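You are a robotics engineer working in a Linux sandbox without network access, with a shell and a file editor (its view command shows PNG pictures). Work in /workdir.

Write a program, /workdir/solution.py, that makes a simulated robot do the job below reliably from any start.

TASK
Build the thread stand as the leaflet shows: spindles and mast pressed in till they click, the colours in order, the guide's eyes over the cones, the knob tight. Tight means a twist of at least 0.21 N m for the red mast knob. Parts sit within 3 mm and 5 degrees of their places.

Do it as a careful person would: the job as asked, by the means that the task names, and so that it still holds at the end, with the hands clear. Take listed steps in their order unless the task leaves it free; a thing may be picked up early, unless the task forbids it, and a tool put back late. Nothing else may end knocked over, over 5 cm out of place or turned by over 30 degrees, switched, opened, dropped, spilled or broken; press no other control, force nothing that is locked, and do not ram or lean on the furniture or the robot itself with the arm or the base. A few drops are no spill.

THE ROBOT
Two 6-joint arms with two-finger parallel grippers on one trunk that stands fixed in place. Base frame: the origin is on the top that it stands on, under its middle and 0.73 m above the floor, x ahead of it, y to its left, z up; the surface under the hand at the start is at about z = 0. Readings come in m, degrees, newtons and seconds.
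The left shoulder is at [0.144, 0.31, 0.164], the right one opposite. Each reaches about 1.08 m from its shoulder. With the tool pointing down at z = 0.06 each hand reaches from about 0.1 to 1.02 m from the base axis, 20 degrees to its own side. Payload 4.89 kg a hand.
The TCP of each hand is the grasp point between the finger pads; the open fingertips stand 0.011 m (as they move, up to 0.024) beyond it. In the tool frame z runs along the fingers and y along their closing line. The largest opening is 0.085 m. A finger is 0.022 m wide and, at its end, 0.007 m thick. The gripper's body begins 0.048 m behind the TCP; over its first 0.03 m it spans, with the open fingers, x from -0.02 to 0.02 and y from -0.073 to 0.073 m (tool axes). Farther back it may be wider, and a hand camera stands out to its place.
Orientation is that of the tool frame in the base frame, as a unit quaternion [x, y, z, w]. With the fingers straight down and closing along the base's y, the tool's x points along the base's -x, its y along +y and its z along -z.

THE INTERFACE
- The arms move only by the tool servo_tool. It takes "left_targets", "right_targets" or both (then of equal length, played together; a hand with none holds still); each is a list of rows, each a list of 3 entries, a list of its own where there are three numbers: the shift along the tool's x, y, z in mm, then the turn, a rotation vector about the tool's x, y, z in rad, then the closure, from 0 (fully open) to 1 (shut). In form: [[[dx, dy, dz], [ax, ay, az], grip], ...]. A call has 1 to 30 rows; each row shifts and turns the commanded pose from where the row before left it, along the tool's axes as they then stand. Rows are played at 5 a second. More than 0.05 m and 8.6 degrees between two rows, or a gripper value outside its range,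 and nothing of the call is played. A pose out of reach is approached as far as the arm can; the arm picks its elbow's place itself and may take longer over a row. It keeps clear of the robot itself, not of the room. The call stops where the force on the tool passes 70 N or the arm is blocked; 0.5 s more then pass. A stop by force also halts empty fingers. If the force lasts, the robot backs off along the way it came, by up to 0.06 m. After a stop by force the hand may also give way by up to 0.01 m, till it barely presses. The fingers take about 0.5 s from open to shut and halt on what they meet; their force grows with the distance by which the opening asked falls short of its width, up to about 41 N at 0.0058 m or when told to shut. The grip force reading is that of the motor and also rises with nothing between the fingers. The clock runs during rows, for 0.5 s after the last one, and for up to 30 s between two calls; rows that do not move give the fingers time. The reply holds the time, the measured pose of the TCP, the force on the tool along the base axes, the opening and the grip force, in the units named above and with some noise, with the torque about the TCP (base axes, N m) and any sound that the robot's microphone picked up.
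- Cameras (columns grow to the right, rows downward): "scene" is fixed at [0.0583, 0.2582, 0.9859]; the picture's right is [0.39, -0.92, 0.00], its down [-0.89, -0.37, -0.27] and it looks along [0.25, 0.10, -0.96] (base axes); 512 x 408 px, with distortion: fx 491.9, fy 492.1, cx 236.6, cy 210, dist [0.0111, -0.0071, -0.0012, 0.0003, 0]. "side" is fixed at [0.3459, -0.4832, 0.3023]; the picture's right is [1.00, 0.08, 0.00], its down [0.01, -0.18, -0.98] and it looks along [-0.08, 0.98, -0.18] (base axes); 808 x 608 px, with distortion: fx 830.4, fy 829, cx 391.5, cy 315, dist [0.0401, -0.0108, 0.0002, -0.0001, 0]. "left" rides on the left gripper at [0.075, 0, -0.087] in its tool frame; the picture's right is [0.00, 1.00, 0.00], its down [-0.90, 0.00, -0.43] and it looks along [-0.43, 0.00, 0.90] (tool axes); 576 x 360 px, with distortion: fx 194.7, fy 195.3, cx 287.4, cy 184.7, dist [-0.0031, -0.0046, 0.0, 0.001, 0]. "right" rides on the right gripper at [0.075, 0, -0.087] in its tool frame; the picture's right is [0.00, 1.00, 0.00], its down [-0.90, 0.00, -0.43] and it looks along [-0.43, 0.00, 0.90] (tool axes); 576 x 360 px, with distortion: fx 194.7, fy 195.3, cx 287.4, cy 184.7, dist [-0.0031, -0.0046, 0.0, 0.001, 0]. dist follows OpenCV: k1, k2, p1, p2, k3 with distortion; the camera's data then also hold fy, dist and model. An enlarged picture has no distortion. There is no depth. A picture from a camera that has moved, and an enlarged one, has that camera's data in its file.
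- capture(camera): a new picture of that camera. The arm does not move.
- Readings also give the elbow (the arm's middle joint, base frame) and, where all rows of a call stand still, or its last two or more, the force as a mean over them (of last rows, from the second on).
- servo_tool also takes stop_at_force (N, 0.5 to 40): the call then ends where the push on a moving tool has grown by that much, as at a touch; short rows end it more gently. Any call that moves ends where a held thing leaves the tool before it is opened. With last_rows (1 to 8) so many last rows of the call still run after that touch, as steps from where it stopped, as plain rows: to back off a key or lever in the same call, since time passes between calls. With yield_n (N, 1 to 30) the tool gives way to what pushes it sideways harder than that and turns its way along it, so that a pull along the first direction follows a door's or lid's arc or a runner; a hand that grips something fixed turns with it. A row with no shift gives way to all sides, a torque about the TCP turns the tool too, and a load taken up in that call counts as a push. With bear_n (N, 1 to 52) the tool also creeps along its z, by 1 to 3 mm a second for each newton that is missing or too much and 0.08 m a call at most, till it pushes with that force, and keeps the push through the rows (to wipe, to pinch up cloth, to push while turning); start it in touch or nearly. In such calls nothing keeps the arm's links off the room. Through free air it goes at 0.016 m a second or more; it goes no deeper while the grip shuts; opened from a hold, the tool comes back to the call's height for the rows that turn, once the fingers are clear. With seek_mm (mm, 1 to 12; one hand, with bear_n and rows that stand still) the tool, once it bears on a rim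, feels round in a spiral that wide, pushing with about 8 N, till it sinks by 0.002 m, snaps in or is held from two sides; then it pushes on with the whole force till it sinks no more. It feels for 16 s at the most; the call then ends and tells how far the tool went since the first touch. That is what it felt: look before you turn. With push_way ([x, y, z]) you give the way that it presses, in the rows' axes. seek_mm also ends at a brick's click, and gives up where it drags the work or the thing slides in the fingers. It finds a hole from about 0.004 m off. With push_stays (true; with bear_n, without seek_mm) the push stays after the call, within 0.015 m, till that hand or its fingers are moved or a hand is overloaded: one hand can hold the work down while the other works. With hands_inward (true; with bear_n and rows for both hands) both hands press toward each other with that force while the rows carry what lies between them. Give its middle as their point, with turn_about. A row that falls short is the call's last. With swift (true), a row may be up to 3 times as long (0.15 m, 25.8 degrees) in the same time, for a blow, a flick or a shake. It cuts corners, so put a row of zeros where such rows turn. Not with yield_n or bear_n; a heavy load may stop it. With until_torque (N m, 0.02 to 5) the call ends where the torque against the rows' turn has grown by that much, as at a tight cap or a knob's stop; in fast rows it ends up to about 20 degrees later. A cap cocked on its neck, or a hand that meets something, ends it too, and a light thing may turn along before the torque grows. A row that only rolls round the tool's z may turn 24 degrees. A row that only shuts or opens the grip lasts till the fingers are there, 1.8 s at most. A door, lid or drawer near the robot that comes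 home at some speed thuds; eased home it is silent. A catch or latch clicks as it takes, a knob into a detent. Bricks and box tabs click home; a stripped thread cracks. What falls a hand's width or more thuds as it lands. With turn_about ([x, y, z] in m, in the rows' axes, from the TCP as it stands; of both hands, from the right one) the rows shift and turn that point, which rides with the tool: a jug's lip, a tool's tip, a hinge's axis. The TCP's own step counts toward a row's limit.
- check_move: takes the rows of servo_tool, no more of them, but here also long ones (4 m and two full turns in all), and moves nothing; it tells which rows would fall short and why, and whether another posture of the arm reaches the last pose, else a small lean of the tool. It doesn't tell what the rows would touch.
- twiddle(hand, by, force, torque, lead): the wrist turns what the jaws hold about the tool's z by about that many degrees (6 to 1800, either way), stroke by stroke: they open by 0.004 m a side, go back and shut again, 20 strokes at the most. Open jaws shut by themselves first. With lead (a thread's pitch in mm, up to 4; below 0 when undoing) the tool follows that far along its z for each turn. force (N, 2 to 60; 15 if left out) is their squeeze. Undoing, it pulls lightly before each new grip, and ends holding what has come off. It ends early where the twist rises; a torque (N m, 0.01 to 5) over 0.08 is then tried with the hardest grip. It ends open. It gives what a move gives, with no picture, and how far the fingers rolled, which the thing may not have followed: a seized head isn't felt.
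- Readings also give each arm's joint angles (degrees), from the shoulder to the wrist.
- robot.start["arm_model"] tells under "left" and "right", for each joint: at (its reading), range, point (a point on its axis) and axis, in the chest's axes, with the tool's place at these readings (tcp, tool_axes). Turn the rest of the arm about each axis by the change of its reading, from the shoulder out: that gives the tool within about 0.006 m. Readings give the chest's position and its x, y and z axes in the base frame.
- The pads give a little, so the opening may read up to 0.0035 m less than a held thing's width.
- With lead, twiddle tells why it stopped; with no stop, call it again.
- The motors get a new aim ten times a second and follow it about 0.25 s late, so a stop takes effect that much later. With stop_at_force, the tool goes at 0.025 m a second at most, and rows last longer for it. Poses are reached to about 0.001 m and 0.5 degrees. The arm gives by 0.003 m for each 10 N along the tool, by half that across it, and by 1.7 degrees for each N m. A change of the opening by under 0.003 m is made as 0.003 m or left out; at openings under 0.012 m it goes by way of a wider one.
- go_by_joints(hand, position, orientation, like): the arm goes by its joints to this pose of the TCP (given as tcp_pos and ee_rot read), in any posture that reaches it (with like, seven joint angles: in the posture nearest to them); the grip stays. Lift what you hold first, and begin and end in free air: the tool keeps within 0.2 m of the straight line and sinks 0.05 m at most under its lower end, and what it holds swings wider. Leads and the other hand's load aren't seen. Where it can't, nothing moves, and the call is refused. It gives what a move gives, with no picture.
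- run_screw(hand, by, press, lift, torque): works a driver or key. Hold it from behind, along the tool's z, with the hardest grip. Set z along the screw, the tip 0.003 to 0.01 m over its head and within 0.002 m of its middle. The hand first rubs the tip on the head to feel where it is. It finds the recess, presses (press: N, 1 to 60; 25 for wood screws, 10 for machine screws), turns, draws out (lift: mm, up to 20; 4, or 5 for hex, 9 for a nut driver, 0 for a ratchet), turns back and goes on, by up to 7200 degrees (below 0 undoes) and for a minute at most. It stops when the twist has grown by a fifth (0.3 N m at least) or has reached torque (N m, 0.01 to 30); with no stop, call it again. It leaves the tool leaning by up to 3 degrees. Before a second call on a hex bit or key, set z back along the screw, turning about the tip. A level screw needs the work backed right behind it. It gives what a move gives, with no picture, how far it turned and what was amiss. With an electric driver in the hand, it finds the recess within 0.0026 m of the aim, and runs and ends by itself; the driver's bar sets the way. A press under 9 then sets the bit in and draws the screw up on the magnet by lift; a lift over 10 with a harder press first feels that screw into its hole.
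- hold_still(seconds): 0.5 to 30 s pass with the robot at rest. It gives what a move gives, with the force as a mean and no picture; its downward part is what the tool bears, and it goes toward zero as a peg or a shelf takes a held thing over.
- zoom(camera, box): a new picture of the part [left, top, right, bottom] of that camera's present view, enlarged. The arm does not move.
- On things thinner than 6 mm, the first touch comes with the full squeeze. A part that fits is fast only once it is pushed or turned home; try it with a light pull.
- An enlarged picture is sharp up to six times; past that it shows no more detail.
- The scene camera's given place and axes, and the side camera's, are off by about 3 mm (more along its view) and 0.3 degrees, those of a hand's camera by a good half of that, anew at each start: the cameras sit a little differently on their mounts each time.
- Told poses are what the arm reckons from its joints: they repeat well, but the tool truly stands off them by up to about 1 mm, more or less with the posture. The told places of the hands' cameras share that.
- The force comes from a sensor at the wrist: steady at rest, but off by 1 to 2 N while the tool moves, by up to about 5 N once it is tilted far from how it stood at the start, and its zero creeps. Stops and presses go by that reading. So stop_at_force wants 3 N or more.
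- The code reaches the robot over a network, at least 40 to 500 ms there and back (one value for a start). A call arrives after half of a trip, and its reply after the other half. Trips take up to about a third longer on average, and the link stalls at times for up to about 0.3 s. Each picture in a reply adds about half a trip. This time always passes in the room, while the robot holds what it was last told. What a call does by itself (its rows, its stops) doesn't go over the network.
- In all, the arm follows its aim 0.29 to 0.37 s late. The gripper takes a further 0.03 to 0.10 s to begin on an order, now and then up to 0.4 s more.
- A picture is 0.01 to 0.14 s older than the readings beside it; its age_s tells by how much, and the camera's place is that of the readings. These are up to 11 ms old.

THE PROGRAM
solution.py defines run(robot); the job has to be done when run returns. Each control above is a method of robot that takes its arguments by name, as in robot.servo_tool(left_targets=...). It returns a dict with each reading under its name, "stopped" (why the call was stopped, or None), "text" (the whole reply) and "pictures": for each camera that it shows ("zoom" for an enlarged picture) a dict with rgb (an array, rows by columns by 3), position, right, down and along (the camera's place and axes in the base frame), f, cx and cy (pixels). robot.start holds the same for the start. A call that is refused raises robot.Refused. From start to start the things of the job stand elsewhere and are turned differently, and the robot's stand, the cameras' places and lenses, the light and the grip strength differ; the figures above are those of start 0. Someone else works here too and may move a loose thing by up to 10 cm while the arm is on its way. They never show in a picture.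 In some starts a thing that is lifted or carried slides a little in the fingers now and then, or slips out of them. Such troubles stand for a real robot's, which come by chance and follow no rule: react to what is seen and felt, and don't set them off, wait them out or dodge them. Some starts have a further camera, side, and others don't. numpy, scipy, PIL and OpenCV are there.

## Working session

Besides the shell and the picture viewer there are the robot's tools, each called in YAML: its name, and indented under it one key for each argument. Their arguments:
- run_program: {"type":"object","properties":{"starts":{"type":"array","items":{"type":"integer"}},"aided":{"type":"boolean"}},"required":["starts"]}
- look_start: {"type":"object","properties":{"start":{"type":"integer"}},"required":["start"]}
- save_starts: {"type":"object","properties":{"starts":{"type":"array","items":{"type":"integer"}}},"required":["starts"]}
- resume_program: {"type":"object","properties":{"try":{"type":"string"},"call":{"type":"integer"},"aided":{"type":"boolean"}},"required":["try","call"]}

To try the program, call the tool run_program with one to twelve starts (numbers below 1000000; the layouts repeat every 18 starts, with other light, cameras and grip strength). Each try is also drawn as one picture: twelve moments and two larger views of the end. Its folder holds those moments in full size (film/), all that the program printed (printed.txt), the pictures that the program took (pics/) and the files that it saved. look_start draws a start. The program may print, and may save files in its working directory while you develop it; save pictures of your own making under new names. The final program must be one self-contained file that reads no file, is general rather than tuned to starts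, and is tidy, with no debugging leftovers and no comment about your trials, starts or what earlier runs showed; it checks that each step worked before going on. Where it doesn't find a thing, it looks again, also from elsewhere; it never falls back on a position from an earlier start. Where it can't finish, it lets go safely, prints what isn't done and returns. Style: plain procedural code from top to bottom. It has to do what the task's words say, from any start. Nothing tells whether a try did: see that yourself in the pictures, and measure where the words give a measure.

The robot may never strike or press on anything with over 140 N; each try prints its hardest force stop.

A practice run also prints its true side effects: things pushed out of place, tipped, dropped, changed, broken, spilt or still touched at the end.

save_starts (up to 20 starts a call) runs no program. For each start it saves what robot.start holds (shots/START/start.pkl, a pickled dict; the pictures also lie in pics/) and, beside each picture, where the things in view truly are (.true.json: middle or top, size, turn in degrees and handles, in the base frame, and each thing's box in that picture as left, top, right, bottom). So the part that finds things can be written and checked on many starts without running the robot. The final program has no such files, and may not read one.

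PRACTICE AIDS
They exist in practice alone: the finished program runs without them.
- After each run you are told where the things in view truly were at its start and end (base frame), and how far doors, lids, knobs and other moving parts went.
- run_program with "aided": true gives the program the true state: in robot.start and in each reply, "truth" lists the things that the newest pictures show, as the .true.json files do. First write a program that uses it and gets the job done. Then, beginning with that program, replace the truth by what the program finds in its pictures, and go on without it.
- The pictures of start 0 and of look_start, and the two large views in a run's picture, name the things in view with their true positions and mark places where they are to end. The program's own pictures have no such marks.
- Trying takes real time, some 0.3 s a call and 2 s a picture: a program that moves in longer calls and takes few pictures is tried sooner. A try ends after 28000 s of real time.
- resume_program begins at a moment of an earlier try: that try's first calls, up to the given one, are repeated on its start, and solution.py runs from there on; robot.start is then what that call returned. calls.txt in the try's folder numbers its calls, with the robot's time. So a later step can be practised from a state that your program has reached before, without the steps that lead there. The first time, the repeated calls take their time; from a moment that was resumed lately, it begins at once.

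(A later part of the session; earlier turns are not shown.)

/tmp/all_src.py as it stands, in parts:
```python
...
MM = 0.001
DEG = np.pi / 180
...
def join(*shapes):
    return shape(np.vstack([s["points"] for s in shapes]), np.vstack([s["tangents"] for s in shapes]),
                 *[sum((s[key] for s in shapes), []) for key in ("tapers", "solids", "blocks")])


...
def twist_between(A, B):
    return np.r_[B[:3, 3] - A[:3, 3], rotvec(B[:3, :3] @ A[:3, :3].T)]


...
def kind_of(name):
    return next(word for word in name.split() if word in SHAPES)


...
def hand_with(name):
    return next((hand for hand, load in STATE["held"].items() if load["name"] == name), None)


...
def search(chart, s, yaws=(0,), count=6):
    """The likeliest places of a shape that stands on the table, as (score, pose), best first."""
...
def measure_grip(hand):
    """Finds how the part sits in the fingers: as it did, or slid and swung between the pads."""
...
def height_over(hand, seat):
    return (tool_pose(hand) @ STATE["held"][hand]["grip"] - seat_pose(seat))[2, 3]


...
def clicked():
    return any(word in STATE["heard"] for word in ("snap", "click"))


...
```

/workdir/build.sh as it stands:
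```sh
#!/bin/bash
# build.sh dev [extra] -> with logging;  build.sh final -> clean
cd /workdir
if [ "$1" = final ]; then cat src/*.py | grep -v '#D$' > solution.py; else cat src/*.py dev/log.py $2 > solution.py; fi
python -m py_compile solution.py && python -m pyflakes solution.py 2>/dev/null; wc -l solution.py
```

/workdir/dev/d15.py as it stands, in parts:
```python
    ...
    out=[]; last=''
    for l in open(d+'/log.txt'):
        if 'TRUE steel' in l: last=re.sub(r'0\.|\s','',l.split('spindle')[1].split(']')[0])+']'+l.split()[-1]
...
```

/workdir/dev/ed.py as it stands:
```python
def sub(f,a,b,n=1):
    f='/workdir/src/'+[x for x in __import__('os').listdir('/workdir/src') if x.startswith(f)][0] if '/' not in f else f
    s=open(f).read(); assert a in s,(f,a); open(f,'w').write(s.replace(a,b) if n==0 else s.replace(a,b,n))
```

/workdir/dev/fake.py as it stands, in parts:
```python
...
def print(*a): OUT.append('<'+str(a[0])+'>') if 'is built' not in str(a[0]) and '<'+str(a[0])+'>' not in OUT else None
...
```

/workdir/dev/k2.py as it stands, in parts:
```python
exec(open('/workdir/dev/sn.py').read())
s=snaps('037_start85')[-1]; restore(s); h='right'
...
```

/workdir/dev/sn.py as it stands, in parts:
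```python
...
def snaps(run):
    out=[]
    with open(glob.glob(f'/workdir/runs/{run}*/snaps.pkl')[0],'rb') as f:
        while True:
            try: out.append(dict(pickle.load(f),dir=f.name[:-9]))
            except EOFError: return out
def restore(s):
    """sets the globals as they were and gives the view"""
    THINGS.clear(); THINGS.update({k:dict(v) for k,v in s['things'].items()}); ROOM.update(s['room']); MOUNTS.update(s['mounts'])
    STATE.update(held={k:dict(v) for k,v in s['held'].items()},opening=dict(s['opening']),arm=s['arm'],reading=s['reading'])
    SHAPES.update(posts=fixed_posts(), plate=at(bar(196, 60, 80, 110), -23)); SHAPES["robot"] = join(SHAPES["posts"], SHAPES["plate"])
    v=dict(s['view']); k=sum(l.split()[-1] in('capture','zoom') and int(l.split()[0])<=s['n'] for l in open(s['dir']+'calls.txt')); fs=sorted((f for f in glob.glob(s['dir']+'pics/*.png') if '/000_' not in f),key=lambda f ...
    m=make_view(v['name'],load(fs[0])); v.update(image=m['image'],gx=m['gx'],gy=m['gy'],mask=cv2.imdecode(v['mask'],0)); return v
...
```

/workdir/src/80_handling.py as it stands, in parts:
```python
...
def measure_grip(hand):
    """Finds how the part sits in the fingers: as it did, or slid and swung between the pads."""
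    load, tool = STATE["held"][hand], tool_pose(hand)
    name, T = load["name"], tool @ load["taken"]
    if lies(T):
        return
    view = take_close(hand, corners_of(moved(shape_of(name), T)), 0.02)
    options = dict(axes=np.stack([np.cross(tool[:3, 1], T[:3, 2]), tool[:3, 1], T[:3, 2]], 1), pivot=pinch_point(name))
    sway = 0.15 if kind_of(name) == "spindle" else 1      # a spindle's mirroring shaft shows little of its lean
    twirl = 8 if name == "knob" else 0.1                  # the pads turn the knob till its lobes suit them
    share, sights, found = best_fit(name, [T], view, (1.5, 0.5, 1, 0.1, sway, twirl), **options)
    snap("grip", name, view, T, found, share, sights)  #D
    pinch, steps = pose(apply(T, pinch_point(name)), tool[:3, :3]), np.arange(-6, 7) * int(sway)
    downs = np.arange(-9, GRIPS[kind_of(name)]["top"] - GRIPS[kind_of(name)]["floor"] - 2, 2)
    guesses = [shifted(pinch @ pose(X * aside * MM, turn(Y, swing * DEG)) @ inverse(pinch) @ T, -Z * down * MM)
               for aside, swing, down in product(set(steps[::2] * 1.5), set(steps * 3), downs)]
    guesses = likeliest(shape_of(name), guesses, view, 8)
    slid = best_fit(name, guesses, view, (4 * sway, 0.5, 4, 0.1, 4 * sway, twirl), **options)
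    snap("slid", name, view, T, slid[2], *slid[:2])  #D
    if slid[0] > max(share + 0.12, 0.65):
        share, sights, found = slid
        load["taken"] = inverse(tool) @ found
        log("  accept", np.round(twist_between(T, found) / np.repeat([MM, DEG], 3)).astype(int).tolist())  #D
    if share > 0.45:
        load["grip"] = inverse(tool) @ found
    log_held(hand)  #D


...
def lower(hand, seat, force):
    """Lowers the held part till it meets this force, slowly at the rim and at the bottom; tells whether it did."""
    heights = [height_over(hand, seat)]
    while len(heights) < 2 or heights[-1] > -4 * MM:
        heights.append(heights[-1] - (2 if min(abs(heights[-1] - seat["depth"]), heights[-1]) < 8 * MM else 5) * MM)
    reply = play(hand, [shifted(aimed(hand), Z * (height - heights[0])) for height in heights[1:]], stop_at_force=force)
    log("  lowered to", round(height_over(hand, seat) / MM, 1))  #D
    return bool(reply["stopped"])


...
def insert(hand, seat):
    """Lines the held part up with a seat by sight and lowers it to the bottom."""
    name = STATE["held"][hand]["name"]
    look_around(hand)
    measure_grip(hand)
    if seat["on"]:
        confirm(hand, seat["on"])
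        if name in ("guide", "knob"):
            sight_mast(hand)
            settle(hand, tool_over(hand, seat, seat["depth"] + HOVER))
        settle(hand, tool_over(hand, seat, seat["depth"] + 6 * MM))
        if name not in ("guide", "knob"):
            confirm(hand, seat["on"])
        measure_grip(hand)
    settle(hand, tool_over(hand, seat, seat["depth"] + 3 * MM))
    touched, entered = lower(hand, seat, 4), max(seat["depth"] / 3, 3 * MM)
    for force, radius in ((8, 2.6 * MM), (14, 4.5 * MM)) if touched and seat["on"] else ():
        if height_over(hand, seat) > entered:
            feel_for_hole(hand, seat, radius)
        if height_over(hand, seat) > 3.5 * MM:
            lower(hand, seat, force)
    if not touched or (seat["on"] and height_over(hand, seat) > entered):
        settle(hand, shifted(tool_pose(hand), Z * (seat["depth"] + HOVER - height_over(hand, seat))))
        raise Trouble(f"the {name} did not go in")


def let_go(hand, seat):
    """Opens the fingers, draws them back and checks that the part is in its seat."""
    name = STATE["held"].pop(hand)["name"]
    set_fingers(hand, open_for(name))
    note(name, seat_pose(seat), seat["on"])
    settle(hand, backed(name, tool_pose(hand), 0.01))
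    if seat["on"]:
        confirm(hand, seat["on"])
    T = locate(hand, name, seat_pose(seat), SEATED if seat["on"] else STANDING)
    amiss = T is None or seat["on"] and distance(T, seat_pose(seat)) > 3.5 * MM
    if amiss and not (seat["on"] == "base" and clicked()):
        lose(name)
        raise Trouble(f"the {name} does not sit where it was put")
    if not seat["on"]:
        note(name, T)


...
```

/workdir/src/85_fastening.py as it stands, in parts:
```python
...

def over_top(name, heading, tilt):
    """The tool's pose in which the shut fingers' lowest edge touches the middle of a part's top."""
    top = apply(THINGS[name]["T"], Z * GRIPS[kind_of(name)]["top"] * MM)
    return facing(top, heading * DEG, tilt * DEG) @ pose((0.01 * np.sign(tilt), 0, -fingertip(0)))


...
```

```bash
cd /workdir && python - <<'E'
exec(open('dev/ed.py').read())
sub('80','''    sway = 0.15 if kind_of(name) == "spindle" else 1      # a spindle's mirroring shaft shows little of its lean
    twirl = 8 if name == "knob" else 0.1                  # the pads turn the knob till its lobes suit them
''','''    sway = 0.15 if kind_of(name) in ("spindle", "knob") else 1      # pictures show little of the lean of these
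    twirl = 8 if name == "knob" else 0.1                            # the pads turn the knob till its lobes suit them
''')
sub('80','heights[-1] > -4 * MM:','heights[-1] > -14 * MM:')
sub('80','''    if not touched or (seat["on"] and height_over(hand, seat) > entered):
''','''    if not clicked_into(seat) and (not touched or (seat["on"] and height_over(hand, seat) > entered)):
''')
sub('80','''    if amiss and not (seat["on"] == "base" and clicked()):
''','''    if amiss and not clicked_into(seat):
''')
sub('80','''        if height_over(hand, seat) > entered:
            feel_for_hole''','''        if height_over(hand, seat) > entered and not clicked_into(seat):
            feel_for_hole''')
sub('85','''def over_top(''','''def clicked_into(seat):
    return seat["on"] == "base" and clicked()


def over_top(''')
import glob,re
for d in sorted(glob.glob('/workdir/runs/03[27]_start*')+glob.glob('/workdir/runs/02[48]_start*')):
    try: L=open(d+'/log.txt').read().split('\n')
    except: continue
    for i,l in enumerate(L):
        if 'HELD' in l:
            v=eval(re.search(r'\[.*\]',l)[0])
            if 3<=max(map(abs,v))<60: print(d[14:],l[10:],re.findall(r' a\d\.\d\d',L[i-2]+L[i-1]),L[i-1].split(' d')[-1])
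E
./build.sh dev; cat > dev/k3.py <<'E'
exec(open('/workdir/dev/sn.py').read())
import os
out=[]
def snap(what,name,view,T0,T,share,sights): out.append((share,T))
log=log_held=lambda *a:None
for d in sorted(sum([glob.glob(f'/workdir/runs/{r}_start*') for r in sys.argv[2:]],[])):
    if not glob.glob(d+'/pics/*_zoom.png'): continue
    line=[]
    for s in snaps(d[14:]):
        if s['what']=='grip' and sys.argv[1] in s['name']:
            v=restore(s); take_close=lambda *a,**k:v; h=hand_with(s['name']); out.clear(); measure_grip(h)
            t=twist_between(out[0][1],out[1][1])/np.repeat([MM,DEG],3); u=twist_between(s['T'],out[0][1])/MM
            line.append(f'{out[0][0]:.2f}{out[1][0]-out[0][0]:+.2f} z{t[2]:.0f} (old {np.hypot(*u[:2]):.1f},{u[2]:.1f})')
    print(d[14:],' | '.join(line))
E
OMP_NUM_THREADS=1 python dev/k3.py knob 032 037
```

```text
028_start57  knob true-believed [-0.0, -1.0, 3.0] tilt true 179 believed 0.7 [' a0.77', ' a0.87'] [-0.2, -2.3, -3.1, -2.3, 0.2, -0.0]
028_start57  knob true-believed [-0.0, 0.0, 4.0] tilt true 179 believed 0.9 [' a0.88']   accept [1, -2, -4, -2, -1, 0]
028_start57  knob true-believed [0.0, 1.0, 4.0] tilt true 179 believed 0.3 [' a0.87', ' a0.87'] [0.1, -0.1, -0.4, -0.1, -0.1, -0.0]
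032_start74  mast true-believed [-1.0, 1.0, -8.0] tilt true 0 believed 1.4 [' a0.78']   accept [0, -3, -30, -1, 0, 0]
032_start74  mast true-believed [-1.0, -1.0, -8.0] tilt true 2 believed 1.8 [' a0.85', ' a0.95'] [-0.2, 6.7, -5.3, 2.2, 0.1, 0.0]
032_start74  mast true-believed [-1.0, -2.0, -8.0] tilt true 0 believed 0.3 [' a0.85', ' a0.94'] [-0.4, 12.6, -11.6, 4.4, 0.1, 0.0]
037_start85  knob true-believed [2.0, -3.0, -4.0] tilt true 1 believed 28.0 [' a0.93']   accept [2, -3, 7, -23, -16, 0]
037_start85  knob true-believed [0.0, -1.0, -5.0] tilt true 28 believed 0.8 [' a0.86', ' a0.89'] [0.1, -0.2, -1.3, -1.7, -0.4, 1.8]
2281 solution.pyTraceback (most recent call last):
  File "/workdir/dev/k3.py", line 11, in <module>
    v=restore(s); take_close=lambda *a,**k:v; h=hand_with(s['name']); out.clear(); measure_grip(h)
  File "<string>", line 12, in restore
  File "/tmp/all_src.py", line 150, in bar
    return join(outline(c, z0, step), outline(c, z1, step), prism(c, z0, z1), block(wide, deep, z0, z1),
                ~~~~~~~^^^^^^^^^^^^^
  File "/tmp/all_src.py", line 123, in outline
    return join(*[line((*a, z), (*b, z), step) for a, b in zip(corners, corners[1:] + corners[:1])])
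                  ~~~~^^^^^^^^^^^^^^^^^^^^^^^^
TypeError: 'list' object is not callable
```

```bash
cd /workdir && sed -i 's/\bline\b/ln_/g' dev/k3.py && OMP_NUM_THREADS=1 python dev/k3.py knob 032 037
```

```text
032_start72 0.82+0.04 z-0 (old 0.2,0.1) | 0.90+0.00 z1 (old 0.2,0.1) | 0.85-0.06 z-1 (old 0.1,0.0) | 0.86-0.03 z-1 (old 0.1,0.0) | 0.82-0.02 z-1 (old 0.1,0.2)
032_start73 0.93+0.00 z0 (old 0.1,-0.0) | 0.82-0.08 z3 (old 0.3,-0.8) | 0.81+0.02 z-0 (old 0.0,0.0) | 0.85+0.01 z-0 (old 0.1,0.0) | 0.82+0.01 z-0 (old 0.1,0.1)
032_start74 0.92+0.02 z0 (old 0.1,0.0) | 0.93+0.00 z1 (old 0.1,0.0) | 0.84-0.05 z-1 (old 0.1,-0.0) | 0.84+0.02 z0 (old 0.1,-0.0) | 0.86+0.00 z-0 (old 0.2,-0.3)
032_start75 0.97+0.00 z-0 (old 0.2,-0.0) | 0.90+0.00 z0 (old 0.2,0.0) | 0.91-0.00 z-0 (old 0.1,0.1) | 0.89+0.02 z-0 (old 0.2,0.0) | 0.87+0.00 z-0 (old 0.1,0.0)
032_start76 0.76-0.02 z0 (old 0.2,-0.1) | 0.67-0.01 z0 (old 0.5,-0.2) | 0.84+0.01 z-0 (old 0.1,0.0) | 0.86+0.00 z-0 (old 0.1,-0.1) | 0.86+0.00 z-0 (old 0.1,-0.1)
032_start77 0.90+0.04 z0 (old 0.2,-0.0) | 0.92+0.04 z0 (old 0.1,0.0) | 0.77+0.00 z-0 (old 0.2,-0.2) | 0.78+0.02 z-0 (old 0.1,-0.0) | 0.80+0.00 z-0 (old 0.0,-0.1)
032_start78 0.90+0.00 z1 (old 0.4,-0.2) | 0.89+0.05 z0 (old 0.2,-0.2) | 0.81+0.00 z-0 (old 0.0,0.0) | 0.77+0.01 z-0 (old 0.0,0.0) | 0.79-0.00 z-0 (old 0.0,0.0)
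032_start79 0.88+0.00 z-0 (old 0.0,-0.1) | 0.88-0.01 z0 (old 0.1,-0.0) | 0.80+0.00 z-0 (old 0.1,0.0) | 0.82+0.02 z0 (old 0.1,0.1) | 0.81+0.02 z-0 (old 0.3,-0.1)
032_start80 0.78+0.00 z0 (old 0.0,-0.0) | 0.78+0.02 z-0 (old 0.2,0.0) | 0.93-0.04 z-1 (old 0.2,0.1) | 0.83-0.01 z-1 (old 0.1,0.0) | 0.84+0.00 z-1 (old 0.2,0.0)
032_start81 0.77+0.01 z0 (old 0.5,0.4) | 0.79-0.01 z-0 (old 0.5,0.3) | 0.89+0.00 z-0 (old 0.1,0.0) | 0.84-0.00 z-0 (old 0.1,0.1) | 0.83+0.00 z-0 (old 0.1,-0.1)
032_start82 0.75+0.01 z0 (old 0.0,-0.0) | 0.70+0.01 z0 (old 0.1,0.0)
032_start83 0.93+0.03 z0 (old 0.2,0.0) | 0.95+0.00 z1 (old 0.4,-0.2) | 0.85-0.00 z-0 (old 0.2,0.2) | 0.81-0.00 z-0 (old 0.1,0.0) | 0.84+0.03 z-0 (old 0.1,0.0)
037_start85 0.89+0.00 z0 (old 0.1,-0.0) | 0.86+0.01 z0 (old 0.0,0.0) | 0.79+0.00 z-0 (old 0.1,0.0) | 0.70+0.05 z2 (old 0.1,0.0) | 0.86+0.01 z-1 (old 0.1,-0.0)
037_start88 0.90+0.05 z0 (old 0.2,0.0) | 0.90+0.04 z-0 (old 0.2,0.0) | 0.82-0.01 z0 (old 0.1,0.0) | 0.80+0.04 z-0 (old 0.1,0.1) | 0.80+0.00 z-0 (old 0.1,0.0)
```

```bash
cd /workdir && OMP_NUM_THREADS=1 python dev/fake.py 13 | cut -c1-160; ./build.sh final; cp -r src keep/src_038; cp solution.py keep/sol_038.py
```

```text
13 |sp L0 L0|sp L15|sp R30 R30|ho R0|ho R0|ho R0|te R0|cr R0|pi R0|ma R30|gu R0|kn R15 R0 sim 719 cpu 30
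2205 solution.py
```

run_program:
  starts: [96,97,98,99,100,101,102,103,104,105,106,107]

```text
start 96: the program ran to its end; ended at 750 s after 390 calls; force stops 0; side effects: none; picture: runs/038_start96/film.png
truly, at the start (base frame, m): thread stand base middle [0.234, 0.253, 0.021], turned 167.0 degrees; black cone holder middle [0.22, 0.1, 0.018], turned 112.0 degrees; pink thread cone middle [0.457, -0.042, 0.054], turned -121.0 degrees; black cone holder middle [0.312, 0.044, 0.018], turned -101.0 degrees; cream thread cone middle [0.262, -0.032, 0.054], turned 91.0 degrees; black cone holder middle [0.422, 0.099, 0.018], turned 91.0 degrees; teal thread cone middle [0.131, 0.001, 0.054], turned 161.0 degrees; white thread guide middle [0.44, 0.25, 0.009], turned -88.0 degrees; steel spindle middle [0.268, 0.396, 0.055], turned -78.0 degrees; steel spindle middle [0.317, 0.407, 0.055], turned -78.0 degrees; steel spindle middle [0.365, 0.418, 0.055], turned -78.0 degrees; square mast middle [0.417, 0.429, 0.124], turned -78.0 degrees; red mast knob middle [0.402, 0.523, 0.01], turned 57.0 degrees; spindle block middle [0.341, 0.412, 0.017], turned -78.0 degrees; thread stand leaflet middle [0.614, 0.225, 0.133], turned -93.0 degrees; red drum middle [0.425, -0.15, 0.026], turned -90.0 degrees
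truly, at the end (base frame, m): thread stand base middle [0.234, 0.253, 0.021], turned 167.0 degrees; black cone holder middle [0.173, 0.292, 0.052], turned 114.0 degrees; pink thread cone middle [0.306, 0.262, 0.092], turned -89.0 degrees; black cone holder middle [0.239, 0.277, 0.052], turned -84.0 degrees; cream thread cone middle [0.24, 0.278, 0.092], turned 108.0 degrees; black cone holder middle [0.306, 0.262, 0.052], turned 108.0 degrees; teal thread cone middle [0.174, 0.292, 0.092], turned 118.0 degrees; white thread guide middle [0.232, 0.244, 0.225], turned 167.0 degrees; steel spindle middle [0.173, 0.292, 0.061], turned -88.0 degrees; steel spindle middle [0.239, 0.277, 0.061], turned -102.0 degrees; steel spindle middle [0.305, 0.262, 0.061], turned -117.0 degrees; square mast middle [0.225, 0.215, 0.13], turned -103.0 degrees; red mast knob middle [0.225, 0.215, 0.244], turned 43.0 degrees
The thread stand is built.

start 97: the program ran to its end; ended at 731 s after 405 calls; force stops 0; side effects: none; picture: runs/038_start97/film.png
truly, at the start (base frame, m): thread stand base middle [0.234, 0.232, 0.021], turned 9.0 degrees; black cone holder middle [0.253, 0.074, 0.018], turned -124.0 degrees; pink thread cone middle [0.494, -0.035, 0.054], turned -159.0 degrees; black cone holder middle [0.356, 0.02, 0.018], turned 173.0 degrees; cream thread cone middle [0.28, -0.038, 0.054], turned 89.0 degrees; black cone holder middle [0.454, 0.123, 0.018], turned -109.0 degrees; teal thread cone middle [0.068, 0.082, 0.054], turned 76.0 degrees; white thread guide middle [0.435, 0.282, 0.009], turned -96.0 degrees; steel spindle middle [0.235, 0.48, 0.055], turned -95.0 degrees; steel spindle middle [0.285, 0.475, 0.055], turned -95.0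 degrees; steel spindle middle [0.335, 0.471, 0.055], turned -95.0 degrees; square mast middle [0.387, 0.466, 0.124], turned -95.0 degrees; red mast knob middle [0.29, 0.382, 0.01], turned -148.0 degrees; spindle block middle [0.31, 0.473, 0.017], turned -95.0 degrees; thread stand leaflet middle [0.631, 0.288, 0.133], turned -90.0 degrees; red drum middle [0.425, -0.15, 0.026], turned -90.0 degrees
truly, at the end (base frame, m): thread stand base middle [0.234, 0.232, 0.021], turned 9.0 degrees; black cone holder middle [0.171, 0.196, 0.052], turned 155.0 degrees; pink thread cone middle [0.171, 0.197, 0.092], turned -120.0 degrees; black cone holder middle [0.305, 0.219, 0.052], turned -162.0 degrees; cream thread cone middle [0.238, 0.208, 0.092], turned 113.0 degrees; black cone holder middle [0.237, 0.208, 0.052], turned -113.0 degrees; teal thread cone middle [0.305, 0.218, 0.092], turned 55.0 degrees; white thread guide middle [0.233, 0.242, 0.225], turned 9.0 degrees; steel spindle middle [0.171, 0.197, 0.061], turned -126.0 degrees; steel spindle middle [0.238, 0.208, 0.061], turned -171.0 degrees; steel spindle middle [0.305, 0.219, 0.061], turned -155.0 degrees; square mast middle [0.228, 0.271, 0.13], turned -81.0 degrees; red mast knob middle [0.228, 0.271, 0.244], turned -158.0 degrees
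the holder 2 is not where it was
The thread stand is built.

start 98: the program ran to its end; ended at 759 s after 402 calls; force stops 0; side effects: none; picture: runs/038_start98/film.png
truly, at the start (base frame, m): thread stand base middle [0.326, 0.336, 0.021], turned -91.0 degrees; black cone holder middle [0.052, 0.225, 0.018], turned 137.0 degrees; pink thread cone middle [0.37, 0.128, 0.054], turned -14.0 degrees; black cone holder middle [0.462, 0.079, 0.018], turned 147.0 degrees; cream thread cone middle [0.259, 0.15, 0.054], turned 7.0 degrees; black cone holder middle [0.208, 0.36, 0.018], turned 96.0 degrees; teal thread cone middle [0.607, 0.086, 0.054], turned -176.0 degrees; white thread guide middle [0.458, 0.446, 0.009], turned 85.0 degrees; steel spindle middle [0.158, 0.575, 0.055], turned -94.0 degrees; steel spindle middle [0.208, 0.571, 0.055], turned -94.0 degrees; steel spindle middle [0.258, 0.568, 0.055], turned -94.0 degrees; square mast middle [0.311, 0.564, 0.124], turned -94.0 degrees; red mast knob middle [0.447, 0.596, 0.01], turned -6.0 degrees; red drum middle [0.425, -0.05, 0.026], turned -90.0 degrees; blue tape roll middle [0.29, -0.05, 0.024], turned -90.0 degrees; spindle block middle [0.233, 0.57, 0.017], turned -94.0 degrees
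truly, at the end (base frame, m): thread stand base middle [0.327, 0.336, 0.021], turned -91.0 degrees; black cone holder middle [0.303, 0.336, 0.052], turned -148.0 degrees; pink thread cone middle [0.303, 0.404, 0.092], turned 0.0 degrees; black cone holder middle [0.302, 0.268, 0.052], turned 176.0 degrees; cream thread cone middle [0.302, 0.336, 0.092], turned 6.0 degrees; black cone holder middle [0.303, 0.404, 0.052], turned 96.0 degrees; teal thread cone middle [0.302, 0.268, 0.092], turned -145.0 degrees; white thread guide middle [0.336, 0.336, 0.225], turned -91.0 degrees; steel spindle middle [0.303, 0.404, 0.061], turned -166.0 degrees; steel spindle middle [0.302, 0.336, 0.061], turned -166.0 degrees; steel spindle middle [0.302, 0.268, 0.061], turned -165.0 degrees; square mast middle [0.366, 0.336, 0.13], turned 179.0 degrees; red mast knob middle [0.366, 0.336, 0.244], turned -80.0 degrees; thread stand leaflet middle [0.63, 0.361, 0.133], turned -90.0 degrees; spindle block middle [0.233, 0.569, 0.017], turned -94.0 degrees
the teal cone is not between the fingers
The thread stand is built.

start 99: the program ran to its end; ended at 771 s after 388 calls; force stops 0; side effects: none; picture: runs/038_start99/film.png
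truly, at the start (base frame, m): thread stand base middle [0.278, 0.223, 0.021], turned -91.0 degrees; black cone holder middle [0.114, 0.078, 0.018], turned 11.0 degrees; pink thread cone middle [0.465, -0.066, 0.054], turned 50.0 degrees; black cone holder middle [0.109, 0.201, 0.018], turned 153.0 degrees; cream thread cone middle [0.274, -0.009, 0.054], turned 155.0 degrees; black cone holder middle [0.396, 0.063, 0.018], turned -157.0 degrees; teal thread cone middle [0.213, -0.094, 0.054], turned 169.0 degrees; white thread guide middle [0.402, 0.21, 0.009], turned 90.0 degrees; steel spindle middle [0.237, 0.393, 0.055], turned -71.0 degrees; steel spindle middle [0.284, 0.41, 0.055], turned -71.0 degrees; steel spindle middle [0.332, 0.426, 0.055], turned -71.0 degrees; square mast middle [0.382, 0.444, 0.124], turned -71.0 degrees; red mast knob middle [0.083, 0.283, 0.01], turned 112.0 degrees; thread stand leaflet middle [0.579, 0.2, 0.133], turned -90.0 degrees; spindle block middle [0.308, 0.418, 0.017], turned -71.0 degrees; red drum middle [0.375, -0.2, 0.026], turned -90.0 degrees
truly, at the end (base frame, m): thread stand base middle [0.278, 0.223, 0.021], turned -91.0 degrees; black cone holder middle [0.253, 0.223, 0.052], turned 40.0 degrees; pink thread cone middle [0.255, 0.291, 0.092], turned 94.0 degrees; black cone holder middle [0.254, 0.291, 0.052], turned -163.0 degrees; cream thread cone middle [0.253, 0.223, 0.092], turned -114.0 degrees; black cone holder middle [0.252, 0.155, 0.052], turned -158.0 degrees; teal thread cone middle [0.253, 0.154, 0.092], turned -160.0 degrees; white thread guide middle [0.287, 0.223, 0.225], turned -91.0 degrees; steel spindle middle [0.254, 0.291, 0.061], turned -106.0 degrees; steel spindle middle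 [0.253, 0.223, 0.061], turned -76.0 degrees; steel spindle middle [0.252, 0.155, 0.061], turned -61.0 degrees; square mast middle [0.317, 0.223, 0.13], turned -91.0 degrees; red mast knob middle [0.317, 0.223, 0.244], turned 95.0 degrees; thread stand leaflet middle [0.579, 0.2, 0.133], turned -90.0 degrees; spindle block middle [0.308, 0.418, 0.017], turned -71.0 degrees
The thread stand is built.

start 100: the program ran to its end; ended at 712 s after 391 calls; force stops 0; side effects: none; picture: runs/038_start100/film.png
truly, at the start (base frame, m): thread stand base middle [0.262, 0.25, 0.021], turned -63.0 degrees; black cone holder middle [0.169, 0.061, 0.018], turned 77.0 degrees; pink thread cone middle [0.544, -0.006, 0.054], turned -157.0 degrees; black cone holder middle [0.42, 0.169, 0.018], turned 124.0 degrees; cream thread cone middle [0.185, -0.031, 0.054], turned 48.0 degrees; black cone holder middle [0.42, -0.004, 0.018], turned -82.0 degrees; teal thread cone middle [0.335, -0.042, 0.054], turned -57.0 degrees; white thread guide middle [0.443, 0.328, 0.009], turned -100.0 degrees; steel spindle middle [0.276, 0.473, 0.055], turned -92.0 degrees; steel spindle middle [0.326, 0.471, 0.055], turned -92.0 degrees; steel spindle middle [0.376, 0.469, 0.055], turned -92.0 degrees; square mast middle [0.429, 0.467, 0.124], turned -92.0 degrees; red mast knob middle [0.208, 0.444, 0.01], turned -42.0 degrees; red drum middle [0.425, -0.15, 0.026], turned -90.0 degrees; spindle block middle [0.351, 0.47, 0.017], turned -92.0 degrees; blue tape roll middle [0.29, -0.15, 0.024], turned -90.0 degrees
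truly, at the end (base frame, m): thread stand base middle [0.262, 0.25, 0.021], turned -63.0 degrees; black cone holder middle [0.21, 0.3, 0.052], turned 89.0 degrees; pink thread cone middle [0.211, 0.3, 0.092], turned -130.0 degrees; black cone holder middle [0.24, 0.239, 0.052], turned 136.0 degrees; cream thread cone middle [0.241, 0.239, 0.092], turned 62.0 degrees; black cone holder middle [0.271, 0.179, 0.052], turned -55.0 degrees; teal thread cone middle [0.271, 0.179, 0.092], turned -40.0 degrees; white thread guide middle [0.271, 0.255, 0.225], turned -64.0 degrees; steel spindle middle [0.21, 0.3, 0.061], turned -93.0 degrees; steel spindle middle [0.24, 0.239, 0.061], turned -94.0 degrees; steel spindle middle [0.271, 0.178, 0.061], turned -93.0 degrees; square mast middle [0.298, 0.268, 0.13], turned -64.0 degrees; red mast knob middle [0.298, 0.268, 0.244], turned -12.0 degrees
The thread stand is built.

start 101: the program ran to its end; ended at 805 s after 381 calls; force stops 0; side effects: none; picture: runs/038_start101/film.png
truly, at the start (base frame, m): thread stand base middle [0.311, 0.257, 0.021], turned -95.0 degrees; black cone holder middle [0.149, 0.26, 0.018], turned -108.0 degrees; pink thread cone middle [0.482, -0.018, 0.054], turned -138.0 degrees; black cone holder middle [0.126, 0.152, 0.018], turned 175.0 degrees; cream thread cone middle [0.188, 0.076, 0.054], turned 81.0 degrees; black cone holder middle [0.451, 0.084, 0.018], turned -105.0 degrees; teal thread cone middle [0.325, 0.047, 0.054], turned 128.0 degrees; white thread guide middle [0.458, 0.268, 0.009], turned -87.0 degrees; steel spindle middle [0.291, 0.46, 0.055], turned -100.0 degrees; steel spindle middle [0.34, 0.451, 0.055], turned -100.0 degrees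; steel spindle middle [0.39, 0.442, 0.055], turned -100.0 degrees; square mast middle [0.442, 0.432, 0.124], turned -100.0 degrees; red mast knob middle [0.457, 0.543, 0.01], turned -69.0 degrees; spindle block middle [0.365, 0.446, 0.017], turned -100.0 degrees; red drum middle [0.425, -0.15, 0.026], turned -90.0 degrees; blue tape roll middle [0.29, -0.15, 0.024], turned -90.0 degrees
truly, at the end (base frame, m): thread stand base middle [0.311, 0.257, 0.021], turned -95.0 degrees; black cone holder middle [0.292, 0.327, 0.052], turned -69.0 degrees; pink thread cone middle [0.292, 0.326, 0.092], turned -103.0 degrees; black cone holder middle [0.287, 0.259, 0.052], turned -150.0 degrees; cream thread cone middle [0.287, 0.259, 0.092], turned 80.0 degrees; black cone holder middle [0.281, 0.192, 0.052], turned -95.0 degrees; teal thread cone middle [0.28, 0.192, 0.092], turned 144.0 degrees; white thread guide middle [0.32, 0.256, 0.225], turned -95.0 degrees; steel spindle middle [0.292, 0.327, 0.061], turned -125.0 degrees; steel spindle middle [0.286, 0.259, 0.061], turned -140.0 degrees; steel spindle middle [0.281, 0.192, 0.061], turned -155.0 degrees; square mast middle [0.35, 0.254, 0.13], turned -94.0 degrees; red mast knob middle [0.35, 0.254, 0.244], turned 1.0 degrees; spindle block middle [0.365, 0.446, 0.017], turned -100.0 degrees; thread stand leaflet middle [0.627, 0.265, 0.133], turned -91.0 degrees
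the holder 2 is not where it was
The thread stand is built.

start 102: the program ran to its end; ended at 788 s after 376 calls; force stops 0; side effects: none; picture: runs/038_start102/film.png
truly, at the start (base frame, m): thread stand base middle [0.301, 0.255, 0.021], turned -89.0 degrees; black cone holder middle [0.178, 0.261, 0.018], turned -1.0 degrees; pink thread cone middle [0.432, -0.027, 0.054], turned -40.0 degrees; black cone holder middle [0.457, 0.108, 0.018], turned 59.0 degrees; cream thread cone middle [0.327, -0.003, 0.054], turned -59.0 degrees; black cone holder middle [0.173, 0.03, 0.018], turned -102.0 degrees; teal thread cone middle [0.149, 0.142, 0.054], turned 52.0 degrees; white thread guide middle [0.441, 0.254, 0.009], turned -94.0 degrees; steel spindle middle [0.203, 0.443, 0.055], turned -101.0 degrees; steel spindle middle [0.252, 0.434, 0.055], turned -101.0 degrees; steel spindle middle [0.301, 0.425, 0.055], turned -101.0 degrees; square mast middle [0.354, 0.415, 0.124], turned -101.0 degrees; red mast knob middle [0.419, 0.438, 0.01], turned -90.0 degrees; thread stand leaflet middle [0.612, 0.238, 0.133], turned -90.0 degrees; red drum middle [0.425, -0.15, 0.026], turned -90.0 degrees; spindle block middle [0.277, 0.429, 0.017], turned -101.0 degrees
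truly, at the end (base frame, m): thread stand base middle [0.301, 0.255, 0.021], turned -89.0 degrees; black cone holder middle [0.277, 0.323, 0.052], turned 0.0 degrees; pink thread cone middle [0.277, 0.323, 0.092], turned -14.0 degrees; black cone holder middle [0.278, 0.187, 0.052], turned 75.0 degrees; cream thread cone middle [0.278, 0.254, 0.092], turned -53.0 degrees; black cone holder middle [0.277, 0.255, 0.052], turned -101.0 degrees; teal thread cone middle [0.277, 0.187, 0.092], turned 42.0 degrees; white thread guide middle [0.311, 0.255, 0.225], turned -90.0 degrees; steel spindle middle [0.276, 0.323, 0.061], turned -105.0 degrees; steel spindle middle [0.277, 0.255, 0.061], turned -104.0 degrees; steel spindle middle [0.278, 0.187, 0.061], turned -105.0 degrees; square mast middle [0.341, 0.255, 0.13], turned -90.0 degrees; red mast knob middle [0.341, 0.255, 0.244], turned -136.0 degrees; spindle block middle [0.277, 0.429, 0.017], turned -101.0 degrees
The thread stand is built.

start 103: the program ran to its end; ended at 777 s after 423 calls; force stops 0; side effects: none; picture: runs/038_start103/film.png
truly, at the start (base frame, m): thread stand base middle [0.21, 0.263, 0.021], turned -11.0 degrees; black cone holder middle [0.347, -0.017, 0.018], turned -8.0 degrees; pink thread cone middle [0.512, -0.03, 0.054], turned -98.0 degrees; black cone holder middle [0.293, 0.08, 0.018], turned -58.0 degrees; cream thread cone middle [0.161, 0.019, 0.054], turned 34.0 degrees; black cone holder middle [0.395, 0.095, 0.018], turned -98.0 degrees; teal thread cone middle [0.106, 0.124, 0.054], turned 10.0 degrees; white thread guide middle [0.432, 0.278, 0.009], turned -75.0 degrees; steel spindle middle [0.201, 0.498, 0.055], turned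 -105.0 degrees; steel spindle middle [0.249, 0.485, 0.055], turned -105.0 degrees; steel spindle middle [0.297, 0.472, 0.055], turned -105.0 degrees; square mast middle [0.348, 0.459, 0.124], turned -105.0 degrees; red mast knob middle [0.47, 0.459, 0.01], turned 92.0 degrees; spindle block middle [0.273, 0.478, 0.017], turned -105.0 degrees; red drum middle [0.425, -0.15, 0.026], turned -90.0 degrees; blue tape roll middle [0.29, -0.15, 0.024], turned -90.0 degrees
truly, at the end (base frame, m): thread stand base middle [0.21, 0.263, 0.021], turned -11.0 degrees; black cone holder middle [0.272, 0.226, 0.052], turned 11.0 degrees; pink thread cone middle [0.141, 0.252, 0.092], turned -44.0 degrees; black cone holder middle [0.14, 0.252, 0.052], turned -46.0 degrees; cream thread cone middle [0.205, 0.24, 0.092], turned 35.0 degrees; black cone holder middle [0.206, 0.24, 0.052], turned -73.0 degrees; teal thread cone middle [0.273, 0.227, 0.092], turned -3.0 degrees; white thread guide middle [0.212, 0.273, 0.225], turned -11.0 degrees; steel spindle middle [0.139, 0.252, 0.061], turned -101.0 degrees; steel spindle middle [0.206, 0.239, 0.061], turned -146.0 degrees; steel spindle middle [0.273, 0.226, 0.061], turned -161.0 degrees; square mast middle [0.218, 0.302, 0.13], turned -101.0 degrees; red mast knob middle [0.218, 0.302, 0.244], turned 88.0 degrees; spindle block middle [0.273, 0.478, 0.017], turned -105.0 degrees
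the holder 3 is not between the fingers
The thread stand is built.

start 104: the program ran to its end; ended at 809 s after 367 calls; force stops 0; side effects: none; picture: runs/038_start104/film.png
truly, at the start (base frame, m): thread stand base middle [0.28, 0.44, 0.021], turned -3.0 degrees; black cone holder middle [0.22, 0.224, 0.018], turned -101.0 degrees; pink thread cone middle [0.291, 0.098, 0.054], turned -124.0 degrees; black cone holder middle [0.311, 0.295, 0.018], turned -99.0 degrees; cream thread cone middle [0.131, 0.196, 0.054], turned 45.0 degrees; black cone holder middle [0.471, 0.152, 0.018], turned 3.0 degrees; teal thread cone middle [0.466, 0.248, 0.054], turned -90.0 degrees; white thread guide middle [0.463, 0.41, 0.009], turned -93.0 degrees; steel spindle middle [0.246, 0.563, 0.055], turned -91.0 degrees; steel spindle middle [0.296, 0.563, 0.055], turned -91.0 degrees; steel spindle middle [0.346, 0.562, 0.055], turned -91.0 degrees; square mast middle [0.399, 0.561, 0.124], turned -91.0 degrees; red mast knob middle [0.46, 0.67, 0.01], turned 116.0 degrees; red drum middle [0.425, 0.0, 0.026], turned -90.0 degrees; spindle block middle [0.321, 0.562, 0.017], turned -91.0 degrees; blue tape roll middle [0.29, 0.0, 0.024], turned -90.0 degrees
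truly, at the end (base frame, m): thread stand base middle [0.28, 0.44, 0.021], turned -3.0 degrees; black cone holder middle [0.21, 0.419, 0.052], turned -76.0 degrees; pink thread cone middle [0.211, 0.42, 0.092], turned -59.0 degrees; black cone holder middle [0.279, 0.416, 0.052], turned -73.0 degrees; cream thread cone middle [0.279, 0.415, 0.092], turned 117.0 degrees; black cone holder middle [0.347, 0.412, 0.052], turned 45.0 degrees; teal thread cone middle [0.347, 0.412, 0.092], turned -63.0 degrees; white thread guide middle [0.28, 0.45, 0.225], turned -4.0 degrees; steel spindle middle [0.211, 0.419, 0.061], turned -123.0 degrees; steel spindle middle [0.278, 0.416, 0.061], turned -123.0 degrees; steel spindle middle [0.346, 0.412, 0.061], turned -123.0 degrees; square mast middle [0.282, 0.479, 0.13], turned -93.0 degrees; red mast knob middle [0.282, 0.479, 0.244], turned 85.0 degrees; thread stand leaflet middle [0.629, 0.385, 0.133], turned -90.0 degrees; spindle block middle [0.321, 0.562, 0.017], turned -91.0 degrees
The thread stand is built.

start 105: the program ran to its end; ended at 797 s after 445 calls; force stops 0; side effects: none; picture: runs/038_start105/film.png
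truly, at the start (base frame, m): thread stand base middle [0.137, 0.199, 0.021], turned 148.0 degrees; black cone holder middle [0.209, -0.009, 0.018], turned 61.0 degrees; pink thread cone middle [0.426, -0.021, 0.054], turned -147.0 degrees; black cone holder middle [0.306, 0.172, 0.018], turned 88.0 degrees; cream thread cone middle [0.113, -0.006, 0.054], turned -56.0 degrees; black cone holder middle [0.322, 0.047, 0.018], turned 39.0 degrees; teal thread cone middle [0.255, -0.105, 0.054], turned -106.0 degrees; white thread guide middle [0.402, 0.246, 0.009], turned -95.0 degrees; steel spindle middle [0.265, 0.383, 0.055], turned -88.0 degrees; steel spindle middle [0.314, 0.385, 0.055], turned -88.0 degrees; steel spindle middle [0.364, 0.387, 0.055], turned -88.0 degrees; square mast middle [0.417, 0.389, 0.124], turned -88.0 degrees; red mast knob middle [0.182, 0.413, 0.01], turned -100.0 degrees; thread stand leaflet middle [0.579, 0.2, 0.133], turned -90.0 degrees; spindle block middle [0.339, 0.386, 0.017], turned -88.0 degrees; red drum middle [0.375, -0.2, 0.026], turned -90.0 degrees
truly, at the end (base frame, m): thread stand base middle [0.137, 0.198, 0.021], turned 148.0 degrees; black cone holder middle [0.15, 0.22, 0.052], turned 74.0 degrees; pink thread cone middle [0.208, 0.183, 0.092], turned -119.0 degrees; black cone holder middle [0.093, 0.255, 0.052], turned 161.0 degrees; cream thread cone middle [0.151, 0.22, 0.092], turned -54.0 degrees; black cone holder middle [0.208, 0.182, 0.052], turned 51.0 degrees; teal thread cone middle [0.094, 0.255, 0.092], turned -79.0 degrees; white thread guide middle [0.132, 0.19, 0.225], turned 147.0 degrees; steel spindle middle [0.093, 0.255, 0.061], turned -62.0 degrees; steel spindle middle [0.15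, 0.219, 0.061], turned -77.0 degrees; steel spindle middle [0.208, 0.183, 0.061], turned 118.0 degrees; square mast middle [0.116, 0.165, 0.13], turned -33.0 degrees; red mast knob middle [0.116, 0.165, 0.244], turned -122.0 degrees; spindle block middle [0.34, 0.386, 0.017], turned -88.0 degrees
the guide is not between the fingers
The thread stand is built.

start 106: the program ran to its end; ended at 722 s after 396 calls; force stops 0; side effects: none; picture: runs/038_start106/film.png
truly, at the start (base frame, m): thread stand base middle [0.235, 0.209, 0.021], turned -89.0 degrees; black cone holder middle [0.097, 0.065, 0.018], turned -55.0 degrees; pink thread cone middle [0.398, -0.034, 0.054], turned -163.0 degrees; black cone holder middle [0.269, 0.003, 0.018], turned -114.0 degrees; cream thread cone middle [0.112, -0.095, 0.054], turned -61.0 degrees; black cone holder middle [0.399, 0.07, 0.018], turned 104.0 degrees; teal thread cone middle [0.047, 0.172, 0.054], turned 36.0 degrees; white thread guide middle [0.377, 0.212, 0.009], turned -92.0 degrees; steel spindle middle [0.218, 0.375, 0.055], turned -93.0 degrees; steel spindle middle [0.268, 0.372, 0.055], turned -93.0 degrees; steel spindle middle [0.318, 0.369, 0.055], turned -93.0 degrees; square mast middle [0.371, 0.367, 0.124], turned -93.0 degrees; red mast knob middle [0.034, 0.257, 0.01], turned -140.0 degrees; thread stand leaflet middle [0.579, 0.2, 0.133], turned -90.0 degrees; spindle block middle [0.293, 0.371, 0.017], turned -93.0 degrees; red drum middle [0.375, -0.2, 0.026], turned -90.0 degrees
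truly, at the end (base frame, m): thread stand base middle [0.235, 0.209, 0.021], turned -89.0 degrees; black cone holder middle [0.21, 0.277, 0.052], turned -56.0 degrees; pink thread cone middle [0.21, 0.278, 0.092], turned -116.0 degrees; black cone holder middle [0.211, 0.209, 0.052], turned -98.0 degrees; cream thread cone middle [0.211, 0.208, 0.092], turned -68.0 degrees; black cone holder middle [0.211, 0.141, 0.052], turned 120.0 degrees; teal thread cone middle [0.211, 0.142, 0.092], turned 26.0 degrees; white thread guide middle [0.245, 0.21, 0.225], turned -90.0 degrees; steel spindle middle [0.21, 0.277, 0.061], turned -90.0 degrees; steel spindle middle [0.211, 0.209, 0.061], turned -90.0 degrees; steel spindle middle [0.211, 0.141, 0.061], turned -89.0 degrees; square mast middle [0.275, 0.209, 0.13], turned -90.0 degrees; red mast knob middle [0.275, 0.209, 0.244], turned -159.0 degrees; spindle block middle [0.293, 0.37, 0.017], turned -93.0 degrees; thread stand leaflet middle [0.579, 0.2, 0.133], turned -90.0 degrees
the cream cone is not between the fingers
the guide is not between the fingers
The thread stand is built.

start 107: the program ran to its end; ended at 757 s after 384 calls; force stops 0; side effects: none; picture: runs/038_start107/film.png
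truly, at the start (base frame, m): thread stand base middle [0.31, 0.219, 0.021], turned -90.0 degrees; black cone holder middle [0.065, 0.195, 0.018], turned -176.0 degrees; pink thread cone middle [0.526, -0.038, 0.054], turned -154.0 degrees; black cone holder middle [0.181, 0.167, 0.018], turned -13.0 degrees; cream thread cone middle [0.261, 0.03, 0.054], turned -79.0 degrees; black cone holder middle [0.457, 0.069, 0.018], turned 153.0 degrees; teal thread cone middle [0.369, -0.02, 0.054], turned 14.0 degrees; white thread guide middle [0.456, 0.24, 0.009], turned -77.0 degrees; steel spindle middle [0.237, 0.484, 0.055], turned -99.0 degrees; steel spindle middle [0.286, 0.477, 0.055], turned -99.0 degrees; steel spindle middle [0.336, 0.469, 0.055], turned -99.0 degrees; square mast middle [0.388, 0.461, 0.124], turned -99.0 degrees; red mast knob middle [0.155, 0.315, 0.01], turned 169.0 degrees; spindle block middle [0.311, 0.473, 0.017], turned -99.0 degrees; thread stand leaflet middle [0.631, 0.311, 0.133], turned -90.0 degrees; red drum middle [0.425, -0.15, 0.026], turned -90.0 degrees
truly, at the end (base frame, m): thread stand base middle [0.31, 0.219, 0.021], turned -90.0 degrees; black cone holder middle [0.286, 0.286, 0.052], turned -116.0 degrees; pink thread cone middle [0.286, 0.286, 0.092], turned -125.0 degrees; black cone holder middle [0.285, 0.219, 0.052], turned 16.0 degrees; cream thread cone middle [0.286, 0.219, 0.092], turned -49.0 degrees; black cone holder middle [0.285, 0.151, 0.052], turned 152.0 degrees; teal thread cone middle [0.285, 0.151, 0.092], turned 20.0 degrees; white thread guide middle [0.319, 0.219, 0.225], turned -90.0 degrees; steel spindle middle [0.286, 0.287, 0.061], turned -151.0 degrees; steel spindle middle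 [0.285, 0.219, 0.061], turned -165.0 degrees; steel spindle middle [0.285, 0.151, 0.061], turned -165.0 degrees; square mast middle [0.349, 0.218, 0.13], turned -90.0 degrees; red mast knob middle [0.349, 0.218, 0.244], turned 141.0 degrees; thread stand leaflet middle [0.631, 0.311, 0.133], turned -90.0 degrees; spindle block middle [0.311, 0.473, 0.017], turned -99.0 degrees
The thread stand is built.
```

View /workdir/runs/038_start106/film.png

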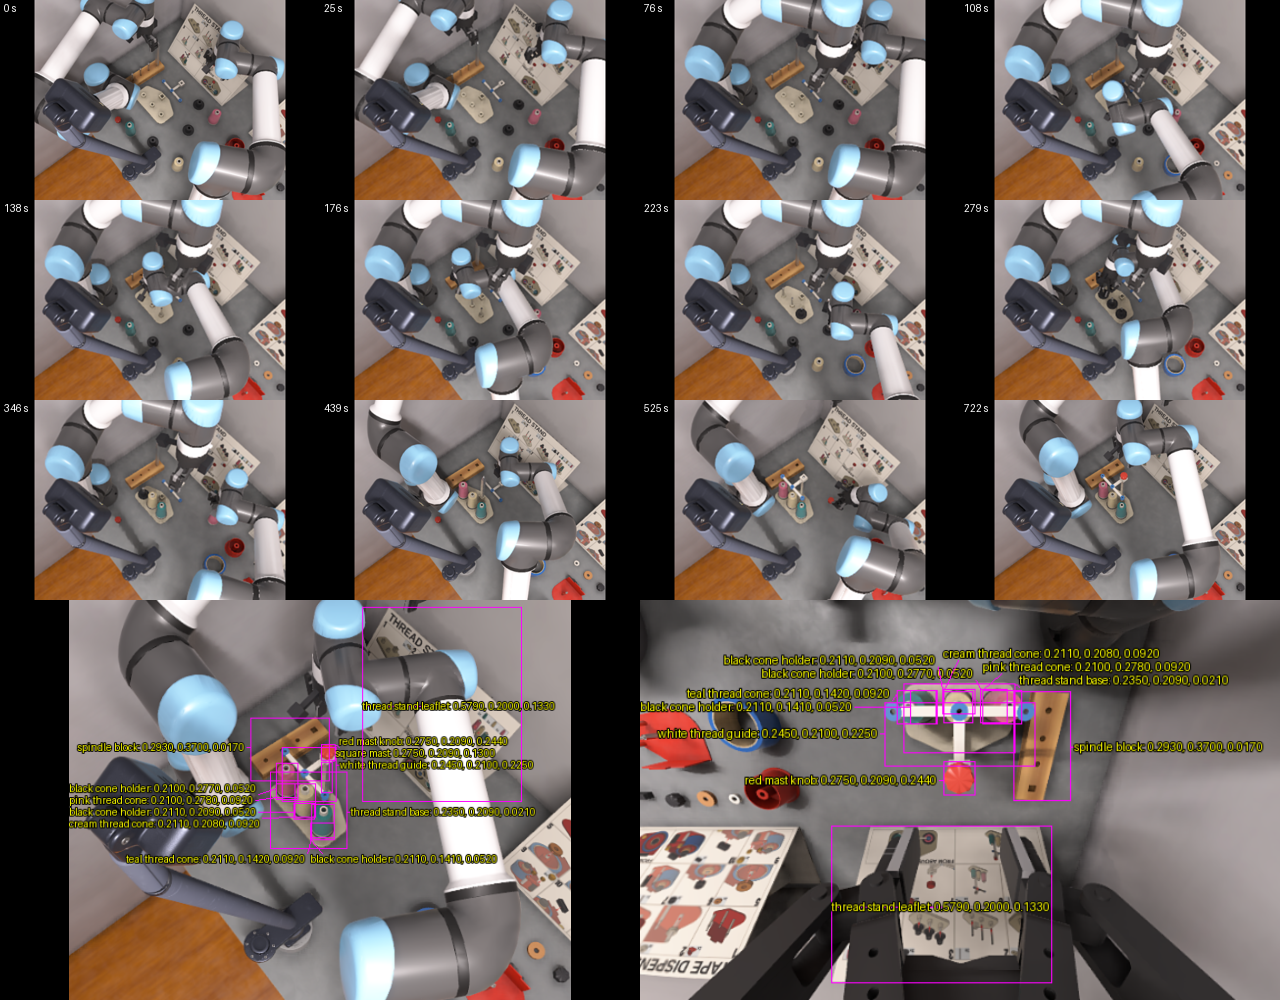

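```bash
cd /workdir
cmp solution.py keep/sol_038.py && cmp solution.py runs/038_start106/solution.py && echo same; grep -n "#" solution.py | grep -iE "run |start [0-9]|trial|tried|debug|todo|earlier" ; grep -n "print(" solution.py | cut -c1-150
```

```text
same
2166:            print(trouble)
2197:        return print("Not done: the parts were not all found, so nothing is built.")
2205:    print("Not done: " + ", ".join(kind_of(names[0]) for names, _ in steps) if steps else "The thread stand is built.")
```

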